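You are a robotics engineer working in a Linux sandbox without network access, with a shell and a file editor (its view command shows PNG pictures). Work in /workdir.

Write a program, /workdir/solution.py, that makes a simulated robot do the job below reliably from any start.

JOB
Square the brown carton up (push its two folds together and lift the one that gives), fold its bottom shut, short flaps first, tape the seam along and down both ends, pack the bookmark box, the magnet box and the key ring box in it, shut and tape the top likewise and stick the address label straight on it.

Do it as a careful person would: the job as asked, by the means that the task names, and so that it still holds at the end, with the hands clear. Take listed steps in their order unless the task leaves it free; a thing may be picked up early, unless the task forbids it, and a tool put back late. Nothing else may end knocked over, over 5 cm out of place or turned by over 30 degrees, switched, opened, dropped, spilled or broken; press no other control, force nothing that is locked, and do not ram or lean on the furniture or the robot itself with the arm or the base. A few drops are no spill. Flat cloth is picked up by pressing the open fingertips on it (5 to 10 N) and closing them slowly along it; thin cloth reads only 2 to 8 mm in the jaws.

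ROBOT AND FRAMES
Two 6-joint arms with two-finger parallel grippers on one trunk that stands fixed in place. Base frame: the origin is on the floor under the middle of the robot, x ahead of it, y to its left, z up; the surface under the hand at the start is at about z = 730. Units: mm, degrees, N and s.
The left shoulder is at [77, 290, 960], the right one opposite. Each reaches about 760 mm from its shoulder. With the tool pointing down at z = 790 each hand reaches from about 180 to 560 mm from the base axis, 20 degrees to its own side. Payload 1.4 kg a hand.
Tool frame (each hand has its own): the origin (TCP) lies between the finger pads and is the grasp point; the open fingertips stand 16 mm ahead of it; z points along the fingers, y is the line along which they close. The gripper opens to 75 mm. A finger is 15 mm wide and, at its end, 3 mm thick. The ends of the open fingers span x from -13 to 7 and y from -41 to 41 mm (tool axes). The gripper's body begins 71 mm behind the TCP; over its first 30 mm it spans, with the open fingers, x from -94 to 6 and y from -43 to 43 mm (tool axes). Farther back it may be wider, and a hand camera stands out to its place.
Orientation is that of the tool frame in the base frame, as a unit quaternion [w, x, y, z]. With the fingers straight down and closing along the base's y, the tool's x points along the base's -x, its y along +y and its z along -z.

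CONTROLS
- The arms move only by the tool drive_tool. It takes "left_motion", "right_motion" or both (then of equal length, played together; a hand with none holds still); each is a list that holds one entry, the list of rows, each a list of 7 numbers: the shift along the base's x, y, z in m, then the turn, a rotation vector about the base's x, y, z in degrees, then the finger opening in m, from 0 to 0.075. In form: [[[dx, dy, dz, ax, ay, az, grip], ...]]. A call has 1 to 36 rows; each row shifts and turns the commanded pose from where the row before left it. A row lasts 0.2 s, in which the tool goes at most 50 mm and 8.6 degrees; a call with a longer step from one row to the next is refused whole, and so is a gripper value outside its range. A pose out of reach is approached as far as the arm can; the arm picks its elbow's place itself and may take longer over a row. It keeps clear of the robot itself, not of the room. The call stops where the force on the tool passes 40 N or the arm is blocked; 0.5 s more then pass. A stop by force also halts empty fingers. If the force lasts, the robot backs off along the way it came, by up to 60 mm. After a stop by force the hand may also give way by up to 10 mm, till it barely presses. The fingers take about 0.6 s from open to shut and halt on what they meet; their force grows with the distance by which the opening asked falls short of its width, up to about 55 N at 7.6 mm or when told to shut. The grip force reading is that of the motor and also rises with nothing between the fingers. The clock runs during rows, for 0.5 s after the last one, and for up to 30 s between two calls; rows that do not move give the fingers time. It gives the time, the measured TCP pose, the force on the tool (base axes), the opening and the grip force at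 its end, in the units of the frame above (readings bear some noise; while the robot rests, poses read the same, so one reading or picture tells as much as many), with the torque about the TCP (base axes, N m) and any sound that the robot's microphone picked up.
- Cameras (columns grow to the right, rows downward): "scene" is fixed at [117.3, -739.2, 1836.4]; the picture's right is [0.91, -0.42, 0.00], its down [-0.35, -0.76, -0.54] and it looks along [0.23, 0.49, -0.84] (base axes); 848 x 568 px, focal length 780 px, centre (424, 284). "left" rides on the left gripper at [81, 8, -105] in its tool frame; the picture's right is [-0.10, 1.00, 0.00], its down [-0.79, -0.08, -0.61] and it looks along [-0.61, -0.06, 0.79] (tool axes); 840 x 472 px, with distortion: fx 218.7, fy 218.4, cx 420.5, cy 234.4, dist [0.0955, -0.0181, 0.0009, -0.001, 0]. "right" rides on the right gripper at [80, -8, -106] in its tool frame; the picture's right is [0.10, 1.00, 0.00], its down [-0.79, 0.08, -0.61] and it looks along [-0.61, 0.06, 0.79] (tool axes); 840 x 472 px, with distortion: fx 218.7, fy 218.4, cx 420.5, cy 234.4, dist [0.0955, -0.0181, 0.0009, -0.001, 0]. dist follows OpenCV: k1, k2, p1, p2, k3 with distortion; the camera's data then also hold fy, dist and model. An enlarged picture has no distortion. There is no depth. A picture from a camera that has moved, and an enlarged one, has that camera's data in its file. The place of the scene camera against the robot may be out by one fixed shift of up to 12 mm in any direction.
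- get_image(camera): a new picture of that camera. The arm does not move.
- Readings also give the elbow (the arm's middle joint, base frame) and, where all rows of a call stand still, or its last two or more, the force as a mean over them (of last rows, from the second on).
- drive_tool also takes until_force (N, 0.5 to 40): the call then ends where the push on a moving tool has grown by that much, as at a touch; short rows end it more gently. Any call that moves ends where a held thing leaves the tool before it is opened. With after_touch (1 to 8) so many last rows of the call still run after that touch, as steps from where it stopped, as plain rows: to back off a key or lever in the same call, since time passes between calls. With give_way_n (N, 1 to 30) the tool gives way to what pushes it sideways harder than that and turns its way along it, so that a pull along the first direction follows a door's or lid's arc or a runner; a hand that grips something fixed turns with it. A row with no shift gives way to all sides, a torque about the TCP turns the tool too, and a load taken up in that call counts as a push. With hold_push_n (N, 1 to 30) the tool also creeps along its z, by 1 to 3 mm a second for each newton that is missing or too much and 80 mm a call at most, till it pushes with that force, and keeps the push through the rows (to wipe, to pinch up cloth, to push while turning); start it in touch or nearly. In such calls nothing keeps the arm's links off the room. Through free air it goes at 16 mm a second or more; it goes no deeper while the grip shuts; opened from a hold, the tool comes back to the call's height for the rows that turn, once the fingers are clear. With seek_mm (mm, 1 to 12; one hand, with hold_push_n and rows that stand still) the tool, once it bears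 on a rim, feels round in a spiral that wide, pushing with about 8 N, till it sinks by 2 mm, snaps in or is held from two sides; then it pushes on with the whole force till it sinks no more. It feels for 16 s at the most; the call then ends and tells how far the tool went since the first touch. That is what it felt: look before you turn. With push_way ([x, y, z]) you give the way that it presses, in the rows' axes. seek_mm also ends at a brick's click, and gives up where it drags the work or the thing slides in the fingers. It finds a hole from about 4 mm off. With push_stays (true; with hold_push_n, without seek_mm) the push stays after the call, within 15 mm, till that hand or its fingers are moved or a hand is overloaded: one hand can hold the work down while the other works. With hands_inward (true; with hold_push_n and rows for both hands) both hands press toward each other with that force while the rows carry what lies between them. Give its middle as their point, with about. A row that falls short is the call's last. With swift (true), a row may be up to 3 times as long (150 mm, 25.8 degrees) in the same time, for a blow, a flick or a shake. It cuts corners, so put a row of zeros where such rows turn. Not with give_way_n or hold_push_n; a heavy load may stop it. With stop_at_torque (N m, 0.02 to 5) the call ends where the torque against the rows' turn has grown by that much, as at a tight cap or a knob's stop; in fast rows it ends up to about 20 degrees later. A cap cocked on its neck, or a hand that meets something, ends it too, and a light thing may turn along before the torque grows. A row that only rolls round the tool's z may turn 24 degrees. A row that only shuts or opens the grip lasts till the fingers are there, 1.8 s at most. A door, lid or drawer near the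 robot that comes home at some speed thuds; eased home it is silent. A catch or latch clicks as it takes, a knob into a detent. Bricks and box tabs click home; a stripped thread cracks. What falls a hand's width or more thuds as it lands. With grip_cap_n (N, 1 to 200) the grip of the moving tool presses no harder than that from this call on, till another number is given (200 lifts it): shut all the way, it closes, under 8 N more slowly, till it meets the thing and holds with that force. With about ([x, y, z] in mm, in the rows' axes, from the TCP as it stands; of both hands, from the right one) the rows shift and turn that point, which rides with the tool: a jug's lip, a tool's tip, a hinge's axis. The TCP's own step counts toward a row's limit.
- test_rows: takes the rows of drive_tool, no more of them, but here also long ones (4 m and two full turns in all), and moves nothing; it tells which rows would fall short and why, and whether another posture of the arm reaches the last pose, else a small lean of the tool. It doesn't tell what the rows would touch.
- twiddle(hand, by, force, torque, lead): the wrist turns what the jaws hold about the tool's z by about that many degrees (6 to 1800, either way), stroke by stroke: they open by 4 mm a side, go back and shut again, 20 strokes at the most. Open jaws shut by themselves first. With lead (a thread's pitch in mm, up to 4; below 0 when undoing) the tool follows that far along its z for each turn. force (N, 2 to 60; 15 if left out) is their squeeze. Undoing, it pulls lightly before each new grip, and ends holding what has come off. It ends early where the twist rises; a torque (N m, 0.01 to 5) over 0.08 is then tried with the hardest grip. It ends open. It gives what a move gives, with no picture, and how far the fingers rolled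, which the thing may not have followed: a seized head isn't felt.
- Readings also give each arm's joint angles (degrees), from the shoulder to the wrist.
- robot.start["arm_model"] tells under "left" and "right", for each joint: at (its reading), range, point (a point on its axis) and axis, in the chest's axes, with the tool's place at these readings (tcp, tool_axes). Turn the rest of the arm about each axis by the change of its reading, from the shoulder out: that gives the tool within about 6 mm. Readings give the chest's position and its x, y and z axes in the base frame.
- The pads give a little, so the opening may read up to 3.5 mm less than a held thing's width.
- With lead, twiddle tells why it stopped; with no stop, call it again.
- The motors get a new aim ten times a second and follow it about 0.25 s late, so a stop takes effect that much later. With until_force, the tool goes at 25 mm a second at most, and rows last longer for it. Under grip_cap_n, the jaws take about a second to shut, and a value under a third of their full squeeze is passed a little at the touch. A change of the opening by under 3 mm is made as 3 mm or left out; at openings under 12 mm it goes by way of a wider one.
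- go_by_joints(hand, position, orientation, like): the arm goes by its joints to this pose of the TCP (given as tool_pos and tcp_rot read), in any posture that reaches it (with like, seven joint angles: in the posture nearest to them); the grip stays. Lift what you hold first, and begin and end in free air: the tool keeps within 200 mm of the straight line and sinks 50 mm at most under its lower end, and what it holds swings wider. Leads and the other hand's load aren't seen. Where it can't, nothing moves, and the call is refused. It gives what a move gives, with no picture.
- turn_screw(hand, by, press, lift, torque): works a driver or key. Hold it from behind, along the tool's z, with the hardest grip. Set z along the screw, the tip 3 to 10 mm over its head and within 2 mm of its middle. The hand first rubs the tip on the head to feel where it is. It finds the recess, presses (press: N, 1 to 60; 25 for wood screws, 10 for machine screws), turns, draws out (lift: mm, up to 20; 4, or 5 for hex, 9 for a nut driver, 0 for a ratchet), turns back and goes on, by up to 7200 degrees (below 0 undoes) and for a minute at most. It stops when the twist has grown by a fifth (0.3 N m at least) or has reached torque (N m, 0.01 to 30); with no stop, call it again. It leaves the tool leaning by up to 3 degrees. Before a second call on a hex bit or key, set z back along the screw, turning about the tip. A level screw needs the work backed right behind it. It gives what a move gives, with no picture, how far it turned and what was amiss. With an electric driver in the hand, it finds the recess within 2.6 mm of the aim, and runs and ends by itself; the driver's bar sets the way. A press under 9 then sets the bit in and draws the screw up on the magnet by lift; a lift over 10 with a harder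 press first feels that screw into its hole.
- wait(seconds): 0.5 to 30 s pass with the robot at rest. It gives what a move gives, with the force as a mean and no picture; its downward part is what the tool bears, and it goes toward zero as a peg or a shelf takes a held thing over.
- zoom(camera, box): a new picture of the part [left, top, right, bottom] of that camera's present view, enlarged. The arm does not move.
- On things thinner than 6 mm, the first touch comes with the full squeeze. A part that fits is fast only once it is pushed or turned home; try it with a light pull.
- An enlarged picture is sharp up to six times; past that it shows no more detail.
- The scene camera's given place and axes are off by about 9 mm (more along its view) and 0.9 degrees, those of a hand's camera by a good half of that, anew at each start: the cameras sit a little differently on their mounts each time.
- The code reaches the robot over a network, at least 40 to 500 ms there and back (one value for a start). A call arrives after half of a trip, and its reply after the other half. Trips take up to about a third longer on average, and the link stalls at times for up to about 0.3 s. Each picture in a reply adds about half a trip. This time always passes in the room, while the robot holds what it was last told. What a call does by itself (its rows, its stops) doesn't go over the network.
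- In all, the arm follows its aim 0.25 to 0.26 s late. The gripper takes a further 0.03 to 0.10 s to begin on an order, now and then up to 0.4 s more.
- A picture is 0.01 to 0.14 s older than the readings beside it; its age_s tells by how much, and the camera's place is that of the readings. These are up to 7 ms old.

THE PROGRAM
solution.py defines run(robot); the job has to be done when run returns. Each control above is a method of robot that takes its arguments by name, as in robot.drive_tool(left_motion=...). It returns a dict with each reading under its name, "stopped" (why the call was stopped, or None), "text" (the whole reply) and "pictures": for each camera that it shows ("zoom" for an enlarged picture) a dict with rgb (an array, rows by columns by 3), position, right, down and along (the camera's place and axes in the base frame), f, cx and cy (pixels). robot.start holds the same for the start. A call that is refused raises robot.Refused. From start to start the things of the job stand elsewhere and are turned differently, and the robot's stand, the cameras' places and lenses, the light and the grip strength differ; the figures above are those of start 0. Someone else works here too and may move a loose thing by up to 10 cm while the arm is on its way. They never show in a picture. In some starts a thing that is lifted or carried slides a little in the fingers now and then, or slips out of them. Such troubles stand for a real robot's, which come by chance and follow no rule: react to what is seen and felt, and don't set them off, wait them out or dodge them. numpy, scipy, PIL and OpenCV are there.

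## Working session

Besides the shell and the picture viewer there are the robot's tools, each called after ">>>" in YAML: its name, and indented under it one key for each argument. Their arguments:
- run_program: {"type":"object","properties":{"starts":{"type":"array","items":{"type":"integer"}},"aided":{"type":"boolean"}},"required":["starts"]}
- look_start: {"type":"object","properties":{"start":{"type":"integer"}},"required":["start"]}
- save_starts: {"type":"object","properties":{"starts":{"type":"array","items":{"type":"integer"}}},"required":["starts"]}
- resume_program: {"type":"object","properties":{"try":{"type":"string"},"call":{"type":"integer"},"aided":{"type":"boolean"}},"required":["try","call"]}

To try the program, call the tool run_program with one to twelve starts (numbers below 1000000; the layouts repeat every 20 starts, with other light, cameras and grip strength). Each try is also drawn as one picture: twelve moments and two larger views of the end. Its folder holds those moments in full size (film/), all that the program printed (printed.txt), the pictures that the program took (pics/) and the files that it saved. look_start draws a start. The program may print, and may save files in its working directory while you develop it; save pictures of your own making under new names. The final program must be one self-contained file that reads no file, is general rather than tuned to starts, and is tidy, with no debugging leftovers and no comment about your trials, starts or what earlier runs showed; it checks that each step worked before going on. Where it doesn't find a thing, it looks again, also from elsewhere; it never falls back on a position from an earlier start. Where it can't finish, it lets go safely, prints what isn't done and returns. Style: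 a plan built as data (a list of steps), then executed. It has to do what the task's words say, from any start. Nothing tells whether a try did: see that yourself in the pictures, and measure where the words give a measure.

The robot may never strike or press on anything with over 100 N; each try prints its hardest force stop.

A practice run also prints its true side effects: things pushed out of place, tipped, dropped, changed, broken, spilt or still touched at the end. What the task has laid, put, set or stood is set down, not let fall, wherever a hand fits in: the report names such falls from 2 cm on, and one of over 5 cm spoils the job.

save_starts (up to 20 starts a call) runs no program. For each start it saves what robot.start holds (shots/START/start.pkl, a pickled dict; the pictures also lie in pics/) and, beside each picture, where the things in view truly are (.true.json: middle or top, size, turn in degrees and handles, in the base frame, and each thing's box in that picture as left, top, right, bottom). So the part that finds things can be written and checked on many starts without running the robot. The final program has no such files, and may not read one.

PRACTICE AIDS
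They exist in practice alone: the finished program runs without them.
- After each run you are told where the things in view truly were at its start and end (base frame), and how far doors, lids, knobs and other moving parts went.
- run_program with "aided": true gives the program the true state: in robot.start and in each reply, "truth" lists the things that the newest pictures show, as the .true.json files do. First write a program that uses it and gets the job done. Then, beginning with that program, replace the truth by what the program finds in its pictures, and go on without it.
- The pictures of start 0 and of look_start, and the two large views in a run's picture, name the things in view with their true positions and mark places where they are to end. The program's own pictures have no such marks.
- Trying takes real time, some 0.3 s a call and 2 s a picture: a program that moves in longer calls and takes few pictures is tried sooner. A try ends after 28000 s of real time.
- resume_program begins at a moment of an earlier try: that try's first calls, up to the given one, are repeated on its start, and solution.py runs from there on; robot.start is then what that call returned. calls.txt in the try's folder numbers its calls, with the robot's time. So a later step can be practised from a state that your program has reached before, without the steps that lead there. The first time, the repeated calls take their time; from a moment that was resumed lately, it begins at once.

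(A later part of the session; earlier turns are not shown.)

```bash
cd /workdir; for r in 049 067; do echo $r; grep -nE "rip|snap" -B3 -A3 runs/${r}_start7/log.txt | cut -c1-170 | head -34; done; ls runs/049_start7 runs/067_start7 | head -40; grep -ln "RIGHT_END\|def tape" dev/*.py | tr '\n' ' '
```

```text
049
5-#4  (140, -20, 50) at [ -1.3 129.  -14.2] e [ 5.1 -0.2  0.8] dp [ 0.5  7.7 -4.1] F [ 0.1  0.2 -4. ] L [-0.4  3.  13. ]
6-#5  (132, -22, 50) at [ -1.5 126.1 -20.6] e [ 3.1 -0.1  0.5] dp [ 1.5 11.9 -5.1] F [ 1.6  1.5 -4.2] L [-0.3  3.2 13.1]
7-    beside roller w,u,dz [  7.8 126.5 -23.1] rot [-52.8  -2.2   1.3] c [409.5 -98.5 861. ]
8:  >> None 8 heard: rip
9-#8  (125, -22, 50) at [  0.3 122.8 -21.1] e [0.  0.1 1.1] dp [ 1.3 11.9 -5.7] F [-0.4  5.3 -4.2] L [-0.7  2.6 13.4]
10:  >> None 9 heard: rip
11-#9  (125, -8, 50) at [ -0.3 122.7  -9.8] e [ 0.  -0.2  0.1] dp [ 1.5 11.9 -4.4] F [ 0.   4.  -5.9] L [-0.8  1.5 12.9]
12-#10  (125, -25, 50) at [ -0.5 122.9 -21.6] e [0.  0.1 0. ] dp [ 1.9 11.9 -6.8] F [-1.   4.2 -2.7] L [-0.5  1.7 12.7]
13:  >> None 11 heard: rip
14-#11  (125, -42, 50) at [ -0.2 123.7 -42.1] e [0.  0.1 0.1] dp [ 2.  11.9 -6.7] F [-0.5  3.2 -3.2] L [ 0.4  1.3 13.6]
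15-    wall roller w,u,dz [ 10.6 126.9 -44.1] rot [-49.9  -2.9   1.8] c [409.5 -98.5 861. ]
16-#14  (140, -42, 50) at [  2.  140.5 -44. ] e [ 0.  -0.2 -0.7] dp [ 0.6 11.9 -5.3] F [-0.3 -0.3 -4.3] L [ 0.3  0.6 13.1]
067
16-   err [  5.  -1. -21.] axis [   0.    0. -100.] in[400.0, -202.0, 738.0] y-76 w89 b:90,90,90,90 t:-0,0,1,-0
17-[ 405. -201.  782.] 16.630953706721428
18-L at left err [ 0.2 -0.6 -0.7] [0.1 0.1 0.2]
19:#27 grip t=397 L[373.  125.7 750.2] F[0.1 1.  0.6] g51 in[400.0, -202.0, 738.0] y-76 w89 b:90,90,90,90 t:-0,0,1,-0
20-#32 down t=403 L[350.3  12.1 751.8] F[-1.   1.2 -0.4] g51 in[400.0, -202.0, 738.0] y-76 w89 b:90,90,90,90 t:-0,0,1,-0
21-key ring box (array([351.,  14., 744.]), 180.0)
22-[ 405. -201.  782.] 16.630953706721428
23-R at right err [-0.1  0.9  0.6] [ 0.6 -0.2  0.2]
24:#44 grip t=423 R[319.3  20.9 752.1] F[ 0.   1.  10.4] g52 in[400.0, -202.0, 738.0] y-76 w89 b:90,90,90,90 t:-0,0,1,-0
25-over right err [ 0.3 -0.7 -0.1] [-0.  -0.1  0. ]
26-#50 in t=433 R[ 414.4 -170.1  861.6] F[ 0.1 -0.4  0.8] g52 in[400.0, -202.0, 738.0] y-76 w89 b:90,90,90,90 t:-0,0,1,-0
27-#51 in t=435 R[ 424.3 -166.   796. ] F[-0.6 -0.9 -0.2] g52 in[406.0, -198.0, 738.0] y-77 w89 b:90,90,90,90 t:-0,0,-1,-0
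--
31-#57 out t=444 R[ 403.1 -174.4  932. ] F[-1.4  0.8 -0.6] g64 in[421.0, -198.0, 738.0] y-75 w89 b:90,90,90,90 t:-0,0,-0,-0
32-key ring box {'name': 'key ring box', 'centre': [428.0, -141.0, 751.0], 'size': [85.0, 52.0, 28.0], 'yaw': -77.0, 'tilt': 0, 'foot_top_z': [737.0, 765.0]}
33-L at left err [-0.5 -0.4 -0.9] [-0.1  0.2 -0.4]
34:#63 grip t=455 L[523.4 127.5 749.5] F[ 0.3 -0.9 -0.2] g54 in[421.0, -198.0, 738.0] y-75 w89 b:90,90,90,90 t:-0,0,-0,-0
35-#69 down t=463 L[350.2   9.8 754.7] F[-0.2 -0.5 -0.6] g54 in[421.0, -198.0, 738.0] y-75 w89 b:90,90,90,90 t:-0,0,-0,-0
36-magnet box (array([349.,  12., 746.]), -1.0)
37-[ 424.4 -197.9  782. ] 16.837472625676384
38-R at right err [5.3 5.4 0.2] [ 1.7 -1.3 -0.3]
39:#81 grip t=484 R[332.3  20.5 751.6] F[0.2 1.  3.7] g32 in[421.0, -198.0, 738.0] y-75 w89 b:90,90,90,90 t:-0,0,-0,-0
40-over right err [0.4 0.2 0.5] [-0.1  0.1  0.1]
41-#88 in t=494 R[ 448.8 -219.   862.5] F[-0.5  0.3 -0.2] g32 in[421.0, -198.0, 738.0] y-75 w89 b:90,90,90,90 t:-0,-2,-0,-0
42-#89 in t=496 R[ 460.  -215.   795.2] F[-1.4 -0.8 -0.5] g32 in[423.0, -199.0, 738.0] y-74 w89 b:90,90,90,90 t:-0,-2,-1,-0
--
47-#94 out t=504 R[ 437.5 -223.1  933.2] F[-0.2  0.5 -1. ] g66 in[439.0, -201.0, 738.0] y-69 w89 b:90,90,90,90 t:-2,-1,0,-0
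48-magnet box {'name': 'magnet box', 'centre': [486.0, -238.0, 765.0], 'size': [110.0, 55.0, 32.0], 'yaw': -67.0, 'tilt': 90, 'foot_top_z': [737.0, 792.0]}
49-L at left err [-1.3  0.4 -0.6] [-0.1 -0.  -0.4]
50:#100 grip t=514 L[457.6 279.1 750.5] F[-0.3  0.1 -0.7] g41 in[439.0, -201.0, 738.0] y-69 w89 b:90,90,90,90 t:-2,-1,0,-0
51-#105 down t=520 L[350.5  10.2 753.5] F[0.9 0.6 0.7] g41 in[439.0, -201.0, 738.0] y-69 w89 b:90,90,90,90 t:-2,-1,0,-0
52-bookmark box (array([352.,  12., 742.]), -1.0)
53-[ 443.2 -201.   782. ] 22.729732079944696
54-R at right err [-0.2 -0.2  1.1] [-0.4  0.3  0. ]
runs/049_start7:
calls.txt
film.png
log.txt
printed.txt
rec.pkl
solution.py

runs/067_start7:
calls.txt
film.png
log.txt
printed.txt
rec.pkl
solution.py
dev/dry3.py dev/q3.py 
```

View /workdir/runs/090_start16/film.png

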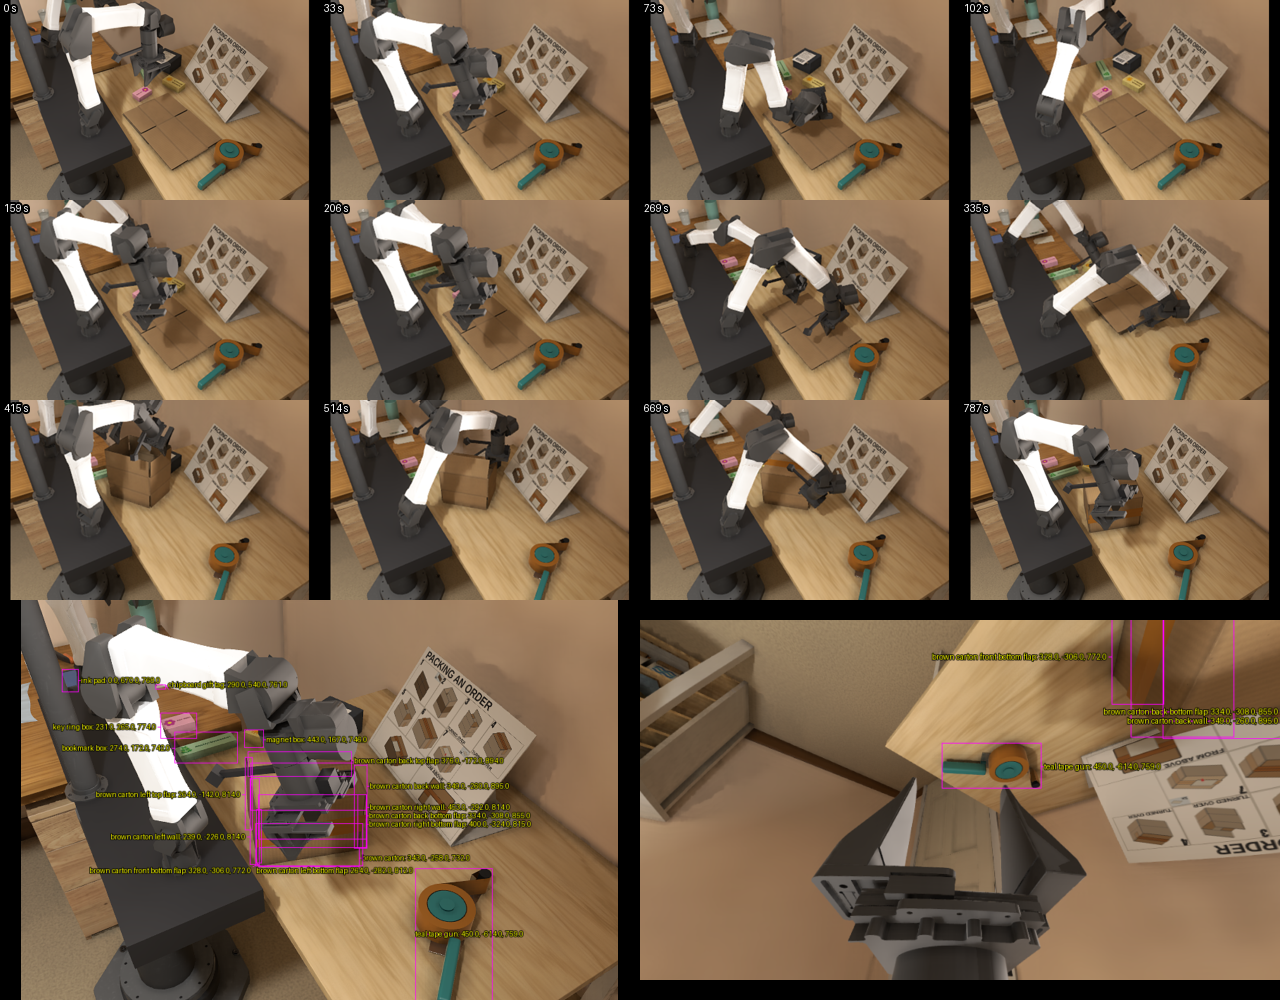

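```bash
cd /workdir/dev; cat > ends.py <<'E'
"""ends.py RUN:FROMPIC ... : rectified end walls in all later views"""
from off import *
ims=[]
for a in sys.argv[1:]:
    r,p0=a.split(':'); got=[]
    for f in sorted(glob.glob(rundir(r)+'/fit*')):
        p=int(f[-7:-4]); d=obj(r,f'fit{p:03d}')
        if p<int(p0) or d['name']!=CARTON or d['fit'].match<.62: continue
        c=d['fit'].thing
        for v in shots(r,[p-1,p]):
            for s in (1,-1):
                P=np.array([[c.at(x,113.4*s,z) for x in range(-90,91,1)] for z in range(70,-71,-1)])
                face=unit(v.centre-P[70,90])@c.rotation[:,1]*s; im,ok=v.sample(v.rgb,P)
                if face>.15 and ok.mean()>.6:
                    im=np.clip(im*(130/np.median(im[...,0])),0,255).astype('u1'); cv2.putText(im,f'{r[9:]} p{v.number}{v.hand[0]} {s} {face:.1f}',(3,12),0,.4,(255,255,255)); got.append(im)
    ims+=got
save(tile(ims,8))
E
python3 ends.py 090_start8:68 090_start16:70 090_start11:70 090_start0:100
```

```text
(no output)
```

View /workdir/w/a.png

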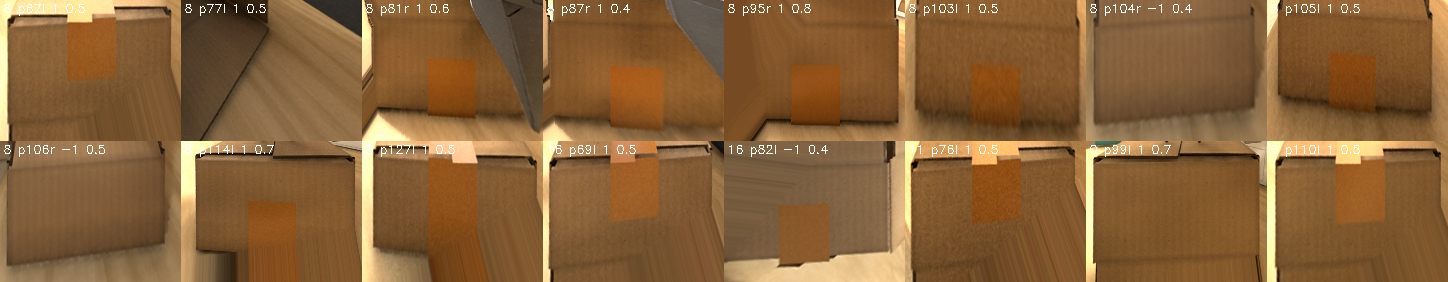

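```bash
cd /workdir/dev; for s in 8 11 16; do ./T 090_start$s 8 | grep -E "roll|lay|climb|load" | sed -n 1,15p | cut -c1-130; done; sed -n '/^def near_press/,/^def [a-z_]*(.*):$/p' ../fin/i_fold.py; sed -n '/^def press_near/,/^def fold_longs/p' ../fin/i_fold.py
```

```text
  load tape p66 shift[-2.8, 2.1, -0.2] turn[-3.8, 5.1, 0.2] err[-13, -8, 6] -3.3
#293 roll/m R[3,-166,-27] F[3,-1,-3] g22 
#294 roll/m R[0,-153,-39] F[1,-1,-4] g22 
#295 roll/m R[3,-134,-41] F[2,1,-5] g22 
#296 roll/m R[2,-129,-40] F[2,-2,-3] g22 
#297 roll/m R[1,-114,-42] F[2,-2,-5] g22 c[420,-94,862] w88 b:90,90,90,90
#298 roll/m R[1,-114,-28] F[2,-2,-6] g22 
#299 roll/m R[1,-113,-13] F[2,-1,-5] g22 
#300 climb/m R[2,-114,4] F[2,-1,-4] g22 
#301 climb/m R[1,-113,9] F[2,-1,-4] g22 
#302 climb/m R[1,-109,15] F[0,-1,-5] g22 
#303 climb/m R[1,-104,19] F[2,0,-3] g22 
#304 roll/m R[5,-85,17] F[2,0,4] g22  >> heard: rip
#305 roll/m R[1,-53,17] F[2,0,4] g22  >> heard: rip
#306 roll/m R[-1,-16,18] F[2,0,3] g22  >> heard: rip
  load tape p66 shift[-0.0, -0.6, 3.5] turn[2.0, 1.5, 0.6] err[-5, -6, 4] -7.8
#280 roll/m R[2,-165,-28] F[1,0,-5] g22 
#281 roll/m R[2,-154,-38] F[1,0,-3] g22 
#282 roll/m R[2,-135,-40] F[2,-1,-3] g22 
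#283 roll/m R[3,-130,-39] F[2,-1,-4] g22 
#284 roll/m R[1,-117,-40] F[4,-3,-3] g22  >> heard: rip
#285 roll/m R[1,-117,-28] F[2,-3,-5] g22 c[414,-90,862] w88 b:90,90,90,90
#286 roll/m R[1,-117,-12] F[2,-3,-5] g22 
#287 climb/m R[1,-117,4] F[0,-2,-6] g22 
#288 climb/m R[1,-116,9] F[0,-2,-4] g22 
#289 climb/m R[1,-112,15] F[1,-1,-4] g22 
#290 climb/m R[0,-99,21] F[-1,0,-4] g22 
#291 roll/m R[6,-81,16] F[1,0,5] g22  >> heard: snap, rip
#292 roll/m R[1,-57,17] F[0,-1,4] g22  >> heard: rip
#293 roll/m R[-1,-17,17] F[1,-2,5] g22  >> heard: rip
  load tape p68 shift[-2.7, 3.6, -3.9] turn[-1.2, 2.6, -1.1] err[-5, 1, 6] -12.4
#299 roll/m R[2,-166,-28] F[3,0,-4] g22 
#300 roll/m R[1,-154,-38] F[0,0,-3] g22 
#301 roll/m R[2,-136,-40] F[2,0,-3] g22 c[416,-94,861] w88 b:90,90,90,90
#302 roll/m R[2,-130,-40] F[2,0,-3] g22 
#303 roll/m R[1,-116,-42] F[4,-2,-3] g22 
#304 roll/m R[2,-116,-26] F[3,-2,-3] g22 
#305 roll/m R[1,-116,-14] F[2,-3,-4] g22 
#306 climb/m R[1,-117,3] F[1,-1,-5] g22 
#307 climb/m R[1,-117,7] F[2,-1,-5] g22 
#308 climb/m R[3,-112,14] F[3,-1,-4] g22 
#309 climb/m R[2,-109,19] F[0,-1,-4] g22 
#310 climb/m R[-2,-96,22] F[-1,0,-6] g22 
#311 roll/m R[6,-84,18] F[1,0,6] g22  >> heard: rip
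#312 roll/m R[0,-56,18] F[2,-1,3] g22  >> heard: rip
def near_press(carton, angle, lift, force=0.0):
    """The left hand with one fingertip on the near flap; when that is flat, the other is on the far flap."""
    c, s = cos_sin(angle)
    aim = tip_at(carton.on_flap("near", angle, 66, -72, lift) + 22 * carton.rotation[:, 0], carton.rotation @ leaning(-90, 40), 40.0)
    return aim.pushing(carton.rotation @ (force * c, 0, -force * s))


def long_moments(carton):
def press_near(job):
    """Presses the near flap down. The left hand takes over both long flaps."""
    rig = job.rig
    first = max(36, job.carton.flap("near"))
    job.approach(CARTON, {LEFT: near_press(job.carton, first, 20).up(45)}, ["near"], leeway=35)
    carton = job.carton
    rig.move({LEFT: near_press(carton, first, 20).up(15)})
    rig.settle(LEFT)
    way = [near_press(carton, angle, 2, np.interp(angle, (36, 90), (0, 6))) for angle in np.linspace(first, 90, 5)]
    rig.move(*({LEFT: aim} for aim in way), speed=8, loose=True)
    for force in (9, 12):
        rig[LEFT].correct(0.9, UP)
        rig.move({LEFT: near_press(carton, 90, 4, force)}, speed=4, loose=True)
    job.carton = carton.folded(near=90)
    across, _, height = (rig[LEFT].here().point - rig[LEFT].aim.point) @ carton.rotation
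    if abs(across) > 12 or height > 8:
        raise Trouble("the near flap does not go down")
    rig.move({RIGHT: rig[RIGHT].aim.up(3)}, {RIGHT: rig[RIGHT].aim.up(70)}, speed=12)


def fold_longs(job):
```

```bash
cd /workdir/dev; cat > v1.py <<'E'
from off import *
for r,s in (('090_start8','state09'),('090_start8','state20'),('090_start9','state09')):
  job=obj(r,s); c=job.carton; arm=job.rig[RIGHT]; solids=job.rig.solids(); other=job.rig[LEFT].bulk()
  builtins.print(r,s,c.centre.round(),round(c.yaw))
  res=[]
  for x in (-200,-150,-100,-50,0):
    for y in (-200,-240,-280):
      for z in (120,160,200,240):
        eye,target=c.at(x,y,z),c.at(0,-80,30); bestv=(-99,0,0)
        for roll in range(-180,180,15):
          for off in (9,-6,24):
            R=axes(target-eye,SHOULDER[RIGHT]-eye-150*UP)@rz(roll)@ry(off); aim=Aim(eye-R@arm.model.mount_at,R,75.)
            q,m=arm.solve(aim)
            if m>0: bestv=max(bestv,(round(min(3*m,job.rig.clearance(RIGHT,q,75,solids,other))),roll,off))
        res.append((bestv,(x,y,z),round(float(unit(eye-c.at(0,-113,30))@-c.rotation[:,1]),2)))
  builtins.print(*[a for a in sorted(res,reverse=True)[:14]],sep='; ')
E
python3 v1.py
```

```text
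090_start8 state09 [ 419. -102.  861.] 46
((70, 150, -6), (-200, -200, 120), 0.37); ((69, -90, 24), (-200, -200, 200), 0.31); ((66, -90, 24), (-200, -200, 240), 0.29); ((65, 135, -6), (-200, -200, 160), 0.34); ((60, 135, 24), (-150, -200, 240), 0.32); ((55, 135, -6), (-150, -200, 160), 0.4); ((55, -75, 9), (-150, -200, 120), 0.45); ((53, 150, 24), (-150, -240, 200), 0.49); ((50, 150, 9), (-150, -200, 200), 0.36); ((44, 135, 24), (-100, -200, 240), 0.35); ((42, -90, 24), (-100, -200, 200), 0.4); ((40, 150, 24), (-150, -240, 240), 0.44); ((39, 150, 24), (-200, -240, 200), 0.44); ((39, -75, 24), (-200, -240, 120), 0.5)
090_start8 state20 [417. -96. 783.] 46
((95, 135, 9), (-200, -200, 240), 0.29); ((89, -75, 9), (-200, -200, 200), 0.31); ((88, -75, 9), (-200, -200, 160), 0.34); ((82, -90, 24), (-150, -200, 240), 0.32); ((80, 135, -6), (-150, -200, 200), 0.36); ((78, -60, 9), (-200, -200, 120), 0.37); ((76, -75, 9), (-150, -200, 160), 0.4); ((70, -90, 24), (-100, -200, 240), 0.35); ((68, 150, 9), (-200, -240, 200), 0.44); ((64, -75, 24), (-200, -240, 160), 0.47); ((64, -90, 9), (-100, -200, 200), 0.4); ((61, -60, 9), (-150, -200, 120), 0.45); ((60, -90, 24), (-150, -240, 240), 0.44); ((59, -90, 24), (-150, -240, 200), 0.49)
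090_start9 state09 [ 398. -118.  861.] 42
((67, -75, 24), (-200, -200, 200), 0.31); ((65, 90, -6), (-200, -200, 120), 0.37); ((60, 120, -6), (-200, -200, 160), 0.34); ((56, 150, 24), (-150, -200, 240), 0.32); ((56, 150, 24), (-200, -200, 240), 0.29); ((54, 150, 9), (-150, -200, 200), 0.36); ((54, 90, -6), (-150, -200, 120), 0.45); ((54, -75, 9), (-150, -200, 160), 0.4); ((45, 150, 24), (-100, -200, 240), 0.35); ((41, 150, 24), (-150, -240, 200), 0.49); ((41, -90, 24), (-100, -200, 200), 0.4); ((40, -180, 9), (-200, -240, 120), 0.5); ((39, 165, 24), (-200, -240, 240), 0.4); ((39, 150, 24), (-50, -200, 240), 0.37)
```

```bash
cd /workdir/dev; cat > v1.py <<'E'
from off import *
tot={}
for r,s in (('090_start8','state09'),('090_start8','state20'),('090_start9','state09'),('090_start11','state09')):
  job=obj(r,s); c=job.carton; arm=job.rig[RIGHT]; solids=job.rig.solids(); other=job.rig[LEFT].bulk(); v=[w for w in shots(r,[20]) ][0]; assert v.hand==RIGHT
  spots=np.array([c.at(x,-113,z) for x in (-50,0,50) for z in (45,10)]+[c.at(x,y,53) for x in (-50,0,50) for y in (-100,-50,0)])
  for e in itertools.product((-200,-160,-120),(-220,-250),(120,160)):
    for t in ((40,-110,0),(80,-110,0),(60,-150,0)):
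        eye,target=c.at(*e),c.at(*t); o=(-99,0)
        for roll in both_ways(30,3):
            R=axes(target-eye,SHOULDER[RIGHT]-eye-150*UP)@rz(roll)@ry(9); aim=Aim(eye-R@arm.model.mount_at,R,75.)
            q,m=arm.solve(aim); m=min(3*m,job.rig.clearance(RIGHT,q,75,solids,other)) if m>0 else -9
            if m>=25:
                v.stance={RIGHT:(q-arm.model.error(q),75),LEFT:(job.rig[LEFT].read_joints(),75)}; v.place(job.rig); o=(round(m),int(v.shows(spots).sum())); break
        tot.setdefault((e,t),[]).append(o)
for k,o in sorted(tot.items(),key=lambda a:-min(a[1])[0])[:16]: builtins.print(k,o,round(float(unit(vec(*k[0])-(0,-113,30))[1]),2))
E
python3 v1.py
```

```text
((-160, -250, 120), (60, -150, 0)) [(61, 15), (83, 15), (76, 15), (56, 15)] -0.6
((-160, -220, 160), (60, -150, 0)) [(81, 15), (78, 12), (51, 13), (75, 15)] -0.46
((-160, -220, 120), (80, -110, 0)) [(68, 15), (63, 12), (46, 13), (64, 15)] -0.5
((-160, -220, 160), (80, -110, 0)) [(64, 15), (46, 12), (75, 15), (59, 15)] -0.46
((-200, -220, 120), (60, -150, 0)) [(71, 14), (70, 7), (44, 8), (67, 14)] -0.44
((-200, -220, 160), (40, -110, 0)) [(54, 15), (42, 15), (60, 15), (49, 15)] -0.41
((-200, -250, 160), (60, -150, 0)) [(46, 15), (88, 15), (57, 15), (42, 15)] -0.5
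((-160, -220, 120), (60, -150, 0)) [(63, 13), (49, 7), (42, 7), (56, 12)] -0.5
((-160, -250, 120), (80, -110, 0)) [(54, 15), (61, 15), (42, 15), (48, 15)] -0.6
((-120, -220, 120), (60, -150, 0)) [(47, 15), (72, 9), (66, 10), (41, 15)] -0.58
((-120, -220, 160), (40, -110, 0)) [(47, 14), (64, 15), (39, 15), (41, 14)] -0.52
((-160, -220, 160), (40, -110, 0)) [(44, 15), (80, 15), (56, 15), (37, 15)] -0.46
((-120, -220, 160), (80, -110, 0)) [(45, 14), (79, 14), (64, 14), (37, 14)] -0.52
((-120, -250, 160), (60, -150, 0)) [(58, 14), (56, 15), (37, 15), (53, 13)] -0.61
((-160, -220, 120), (40, -110, 0)) [(59, 15), (36, 14), (59, 15), (55, 15)] -0.5
((-120, -250, 160), (80, -110, 0)) [(61, 15), (70, 15), (36, 15), (55, 15)] -0.61
```

```bash
cd /workdir/dev; cat > v2.py <<'E'
from off import *
np.set_printoptions(precision=2,linewidth=220)
for a in "090_start0:111 090_start8:68 090_start8:128 090_start11:77 090_start13:78 090_start14:81 090_start16:70".split():
    r,p=a.split(':'); p=int(p); c=obj(r,f'fit{p:03d}')['fit'].thing
    for v in shots(r,[p-1,p]):
        out=[]
        for xs in ((0,42,-42),(52,36,68),(-52,-36,-68)):
          for spots in ([(0,y,52.7) for y in range(-102,103,6)],[(0,113.4,z) for z in range(42,15,-4)])[:1+(v.hand==LEFT)]:
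            P=np.array([[c.at(x,y,z) for _,y,z in spots] for x in xs]); col,ok=v.sample(v.colours(),P); ok=ok.all(0)
            d=(col[0]-col[1:].mean(0))[ok]; n=np.linalg.norm(d*(.25,1,.4),axis=1)
            out.append(f'{n.min():.2f}..{n.max():.2f}' if len(n) else '-')
          out.append('|')
        builtins.print(a,v.hand[0],*out)
E
python3 v2.py
```

```text
090_start0:111 l 0.06..0.11 0.15..0.18 | 0.00..0.01 0.00..0.01 | 0.00..0.03 0.00..0.01 |
090_start0:111 r 0.28..0.33 | 0.00..0.01 | 0.00..0.01 |
090_start8:68 l 0.06..0.29 0.21..0.22 | 0.00..0.01 0.00..0.02 | 0.00..0.01 0.01..0.02 |
090_start8:68 r 0.25..0.30 | 0.00..0.01 | 0.00..0.01 |
090_start8:128 l 0.06..0.14 0.22..0.24 | 0.00..0.02 0.00..0.02 | 0.00..0.01 0.01..0.02 |
090_start8:128 r 0.32..0.33 | 0.00..0.01 | 0.00..0.01 |
090_start11:77 l 0.06..0.10 0.26..0.29 | 0.00..0.05 0.01..0.02 | 0.00..0.02 0.00..0.02 |
090_start11:77 r 0.23..0.30 | 0.00..0.02 | 0.00..0.01 |
090_start13:78 l 0.04..0.11 0.01..0.23 | 0.00..0.02 0.00..0.02 | 0.00..0.02 0.01..0.02 |
090_start13:78 r 0.07..0.33 | 0.00..0.01 | 0.00..0.01 |
090_start14:81 l 0.07..0.11 0.16..0.20 | 0.00..0.01 0.01..0.01 | 0.00..0.02 0.00..0.01 |
090_start14:81 r 0.23..0.31 | 0.00..0.02 | 0.00..0.02 |
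090_start16:70 l 0.07..0.29 0.16..0.20 | 0.00..0.02 0.00..0.01 | 0.00..0.04 0.00..0.01 |
090_start16:70 r 0.13..0.28 | 0.00..0.04 | 0.00..0.03 |
```

```bash
cd /workdir/dev; for s in 0 11 13 14; do echo "--$s"; ./T 090_start$s 9 | grep -vE "roll/|climb/|pick_gun|set_down|lay_tape" | cut -c1-140 | head -24; done
```

```text
--0
== 9 check the bottom's tape
  see carton p105 m0.71/1056 [421,-108,861] y49 err[-3,-1,0]~0 sh88 fl[90,90,90,90] 
#443 hold_flaps/m L[367,-54,933] F[1,-1,1] g40 
#444 hold_flaps/m L[365,-53,913] F[-2,2,18] g40 d[-15,18,-26] 
  see tape p106 m0.84/1134 [468,-597,759] y34 err[-5,0,0] -0.5 
  see tape p107 m0.89/891 [470,-601,759] y35 err[-3,-4,0] 0.2 
#456 tape/m R[458,-633,833] F[0,0,-5] g22 
#457 tape/t R[597,-240,1119] F[2,0,-4] g22 
#458 tape/t R[597,-240,1119] F[0,0,-4] g22 
  load tape p109 shift[-0.3, -0.2, 0.7] turn[1.2, -0.4, -0.0] err[-4, -2, 2] -3.1
#462 brace:463 L[365,-52,913] F[-3,2,17] g40 d[-15,18,-26] c[424,-108,861] w88 b:90,90,90,90
#504 put_back/t R[492,-598,836] F[0,1,-4] g22 
#505 put_back/t R[457,-635,809] F[-2,2,-5] g22 
  see carton p111 m0.75/2016 [423,-114,861] y51 err[-2,-1,0]~1 sh89 fl[90,90,90,90] 
PRINT Trying to check the bottom's tape: tape is missing on the top.
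#517 free_hands:3053 
#518 back_off/m R[472,-259,1001] F[-2,1,-1] g75 
  see carton p112 m0.81/1168 [423,-114,861] y51 err[-2,0,0]~1 sh88 fl[90,90,90,90] 
PRINT Trying to check the bottom's tape: no free way for the left hand.
#521 free_hands:3053 
#522 back_off/m R[347,-151,1110] F[0,-1,0] g75 
  see carton p113 m0.89/1152 [423,-113,861] y51 err[-2,0,0]~1 sh88 fl[90,90,90,90] 
PRINT Trying to check the bottom's tape: no free way for the left hand.
== 9 FAILED call 524 cpu 4
--11
== 9 check the bottom's tape
  see carton p67 m0.58/1104 [414,-102,861] y49 err[3,-3,0]~2 sh84 fl[90,90,90,90] REJECTED
  see carton p68 m0.62/960 [416,-106,861] y49 err[5,-7,0]~2 sh84 fl[90,90,90,90] REJECTED
  see carton p68 m0.77/960 [413,-107,861] y50 err[2,-8,0]~3 sh84 fl[90,90,90,90] 
PRINT About to check the bottom's tape: the carton has moved.
  see carton p69 m0.61/1152 [415,-108,861] y51 err[3,-8,0]~4 sh84 fl[90,90,90,90] REJECTED
  see carton p70 m0.81/1120 [412,-105,861] y50 err[0,-5,0]~3 sh84 fl[90,90,90,90] 
#341 hold_flaps/m L[355,-50,934] F[0,1,2] g40 
#344 hold_flaps/m L[353,-47,913] F[-5,3,18] g40 d[-15,19,-26] 
  see tape p71 m0.74/1134 [430,-617,759] y34 err[-6,-6,0] 0.9 REJECTED
  see tape p71 m0.74/1134 [430,-617,759] y34 err[-6,-6,0] 0.9 REJECTED
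  see tape p72 m0.81/2277 [430,-617,759] y34 err[-6,-6,0] 0.5 
  see tape p73 m0.88/936 [432,-618,759] y33 err[-4,-7,0] -0.1 
#358 tape/m R[417,-650,834] F[0,0,-5] g22 
#359 tape/t R[588,-234,1118] F[-2,0,-6] g22 
#360 tape/t R[588,-233,1120] F[0,1,-4] g22 
  load tape p75 shift[-0.9, -0.5, 0.9] turn[-1.1, 2.7, 0.7] err[-8, -8, 4] -4.7
#365 brace:463 L[352,-47,913] F[-4,3,20] g40 d[-15,19,-25] 
#408 put_back/t R[515,-519,904] F[0,0,-4] g22 
#409 put_back/t R[418,-648,802] F[-1,3,-4] g22 
  see carton p77 m0.76/2016 [415,-107,861] y52 err[2,-3,0]~3 sh85 fl[90,90,90,90] 
PRINT Trying to check the bottom's tape: tape is missing on the top.
#421 free_hands:3053 
#422 back_off/m R[476,-229,1012] F[-3,0,-2] g75 
--13
== 9 check the bottom's tape
  see carton p71 m0.61/1040 [409,-106,861] y45 err[-1,-9,0]~7 sh90 fl[90,90,90,90] REJECTED
  see carton p72 m0.81/976 [406,-100,861] y50 err[-5,-1,0]~4 sh90 fl[90,90,90,90] 
#371 hold_flaps/m L[354,-48,933] F[1,0,0] g40 
#374 hold_flaps/m L[355,-46,913] F[-4,4,20] g40 d[-16,18,-23] c[410,-98,861] w88 b:90,90,90,90
  see tape p73 m0.76/1134 [445,-624,759] y35 err[-6,-7,0] -0.1 
  see tape p74 m0.76/981 [445,-623,759] y34 err[-6,-6,0] -0.8 
#387 tape/m R[430,-655,834] F[1,-4,-5] g22 
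#388 tape/t R[581,-229,1120] F[2,0,-4] g22 
#389 tape/t R[581,-229,1120] F[2,0,-3] g22 
  load tape p76 shift[2.7, -2.4, -4.1] turn[-0.2, -1.1, 0.9] err[-4, -3, 3] -7.1
#394 brace:463 L[354,-47,913] F[-4,4,20] g40 d[-16,18,-23] 
#437 put_back/t R[467,-626,835] F[0,-1,-4] g22 
#438 put_back/t R[428,-655,804] F[-2,2,-5] g22 
  see carton p78 m0.79/2240 [413,-104,861] y48 err[3,-3,0]~2 sh88 fl[90,90,90,90] 
PRINT Trying to check the bottom's tape: tape is missing on the top and the left end.
#450 free_hands:3053 c[410,-101,861] w88 b:90,90,90,90
#451 back_off/m R[458,-250,1008] F[-3,1,0] g75 
  see carton p79 m0.78/1216 [410,-103,861] y49 err[0,-3,0]~1 sh87 fl[90,90,90,90] 
PRINT Trying to check the bottom's tape: no free way for the left hand.
#454 free_hands:3053 
#455 back_off/m R[333,-137,1109] F[-2,0,-2] g75 
  see carton p80 m0.89/1216 [408,-103,861] y49 err[-2,-2,0]~1 sh88 fl[90,90,90,90] 
PRINT Trying to check the bottom's tape: no free way for the left hand.
--14
== 9 check the bottom's tape
  see carton p71 m0.56/1136 [417,-104,861] y48 err[4,1,0]~3 sh85 fl[90,90,90,90] REJECTED
  see carton p72 m0.79/1168 [414,-110,861] y49 err[0,-5,0]~5 sh85 fl[90,90,90,90] 
PRINT About to check the bottom's tape: the carton has moved.
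  see carton p73 m0.55/1152 [419,-115,861] y48 err[6,-10,0]~3 sh85 fl[90,90,90,90] REJECTED
  see carton p74 m0.74/1104 [413,-108,861] y50 err[-1,-2,0]~5 sh85 fl[90,90,90,90] REJECTED
  see carton p74 m0.72/1072 [415,-106,861] y48 err[1,0,0]~3 sh86 fl[90,90,90,90] REJECTED
  see carton p75 m0.71/2672 [415,-111,861] y49 err[2,-6,0]~4 sh85 fl[90,90,90,90] 
#371 hold_flaps/m L[359,-53,934] F[0,0,0] g40 
#373 hold_flaps/m L[360,-52,914] F[-4,5,22] g40 d[-19,18,-23] c[414,-106,861] w88 b:90,90,90,90
  see tape p76 m0.85/1134 [464,-618,759] y33 err[-8,-2,0] -0.8 
  see tape p77 m0.85/1026 [465,-619,759] y34 err[-7,-3,0] 0.2 
#382 tape/m R[451,-651,833] F[0,1,-5] g22 
#383 tape/t R[587,-245,1120] F[2,0,-3] g22 
#384 tape/t R[587,-245,1120] F[1,-1,-3] g22 
  load tape p79 shift[1.6, -0.7, -1.3] turn[1.5, 0.2, 0.4] err[-7, 1, 4] -2.5
#389 brace:463 L[360,-53,914] F[-3,3,20] g40 d[-19,18,-23] 
#432 put_back/t R[520,-584,864] F[-2,2,-5] g22 
#433 put_back/t R[449,-654,807] F[-2,3,-4] g22 
  see carton p81 m0.74/2224 [417,-115,861] y53 err[1,2,0]~2 sh86 fl[90,90,90,90] 
PRINT Trying to check the bottom's tape: tape is missing on the top.
#445 free_hands:3053 c[416,-116,861] w88 b:90,90,90,90
#446 back_off/m R[478,-235,1012] F[-2,2,-1] g75 
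  see carton p82 m0.88/1360 [414,-116,861] y51 err[-2,0,0]~1 sh88 fl[90,90,90,90] 
```

```bash
cd /workdir/dev; cat > sf.py <<'E'
"""sf.py RUN:PIC[:N] ... : a fit's edge samples over its last N views; green = borne out"""
from off import *
ims=[]
for a in sys.argv[1:]:
    r,p,*n=a.split(':'); p=int(p); d=obj(r,f'fit{p:03d}'); t=d['fit'].thing
    others=ROBOT_BODY+[b for k,o in d['things'].items() if k not in (d['name'],'table','unknown') for b in o.blocks()]
    for v in shots(r,range(p-int((n or [1])[0])+1,p+1)):
        P,T=edge_points(t,edge_samples(t,6)); px,nm,sc=in_picture(v,P,T); use=v.shows(P,px)&(sc>.15)&~hidden(v.centre,P,t.screens()+others)
        im=v.rgb.copy()
        if use.any():
            for q,s in zip(px[use],edge_offsets(v,px[use],nm[use],2)[1]): cv2.circle(im,tuple(np.round(q).astype(int).tolist()),1,(0,255,0) if s>.33 else (255,0,0),-1)
        cv2.putText(im,f'{a} {v.hand} {d["fit"].match:.2f}',(3,14),0,.5,(255,255,255)); ims.append(im)
save(tile(ims,2))
E
python3 sf.py 090_start14:71 090_start14:74 090_start14:81:2
```

```text
(no output)
```

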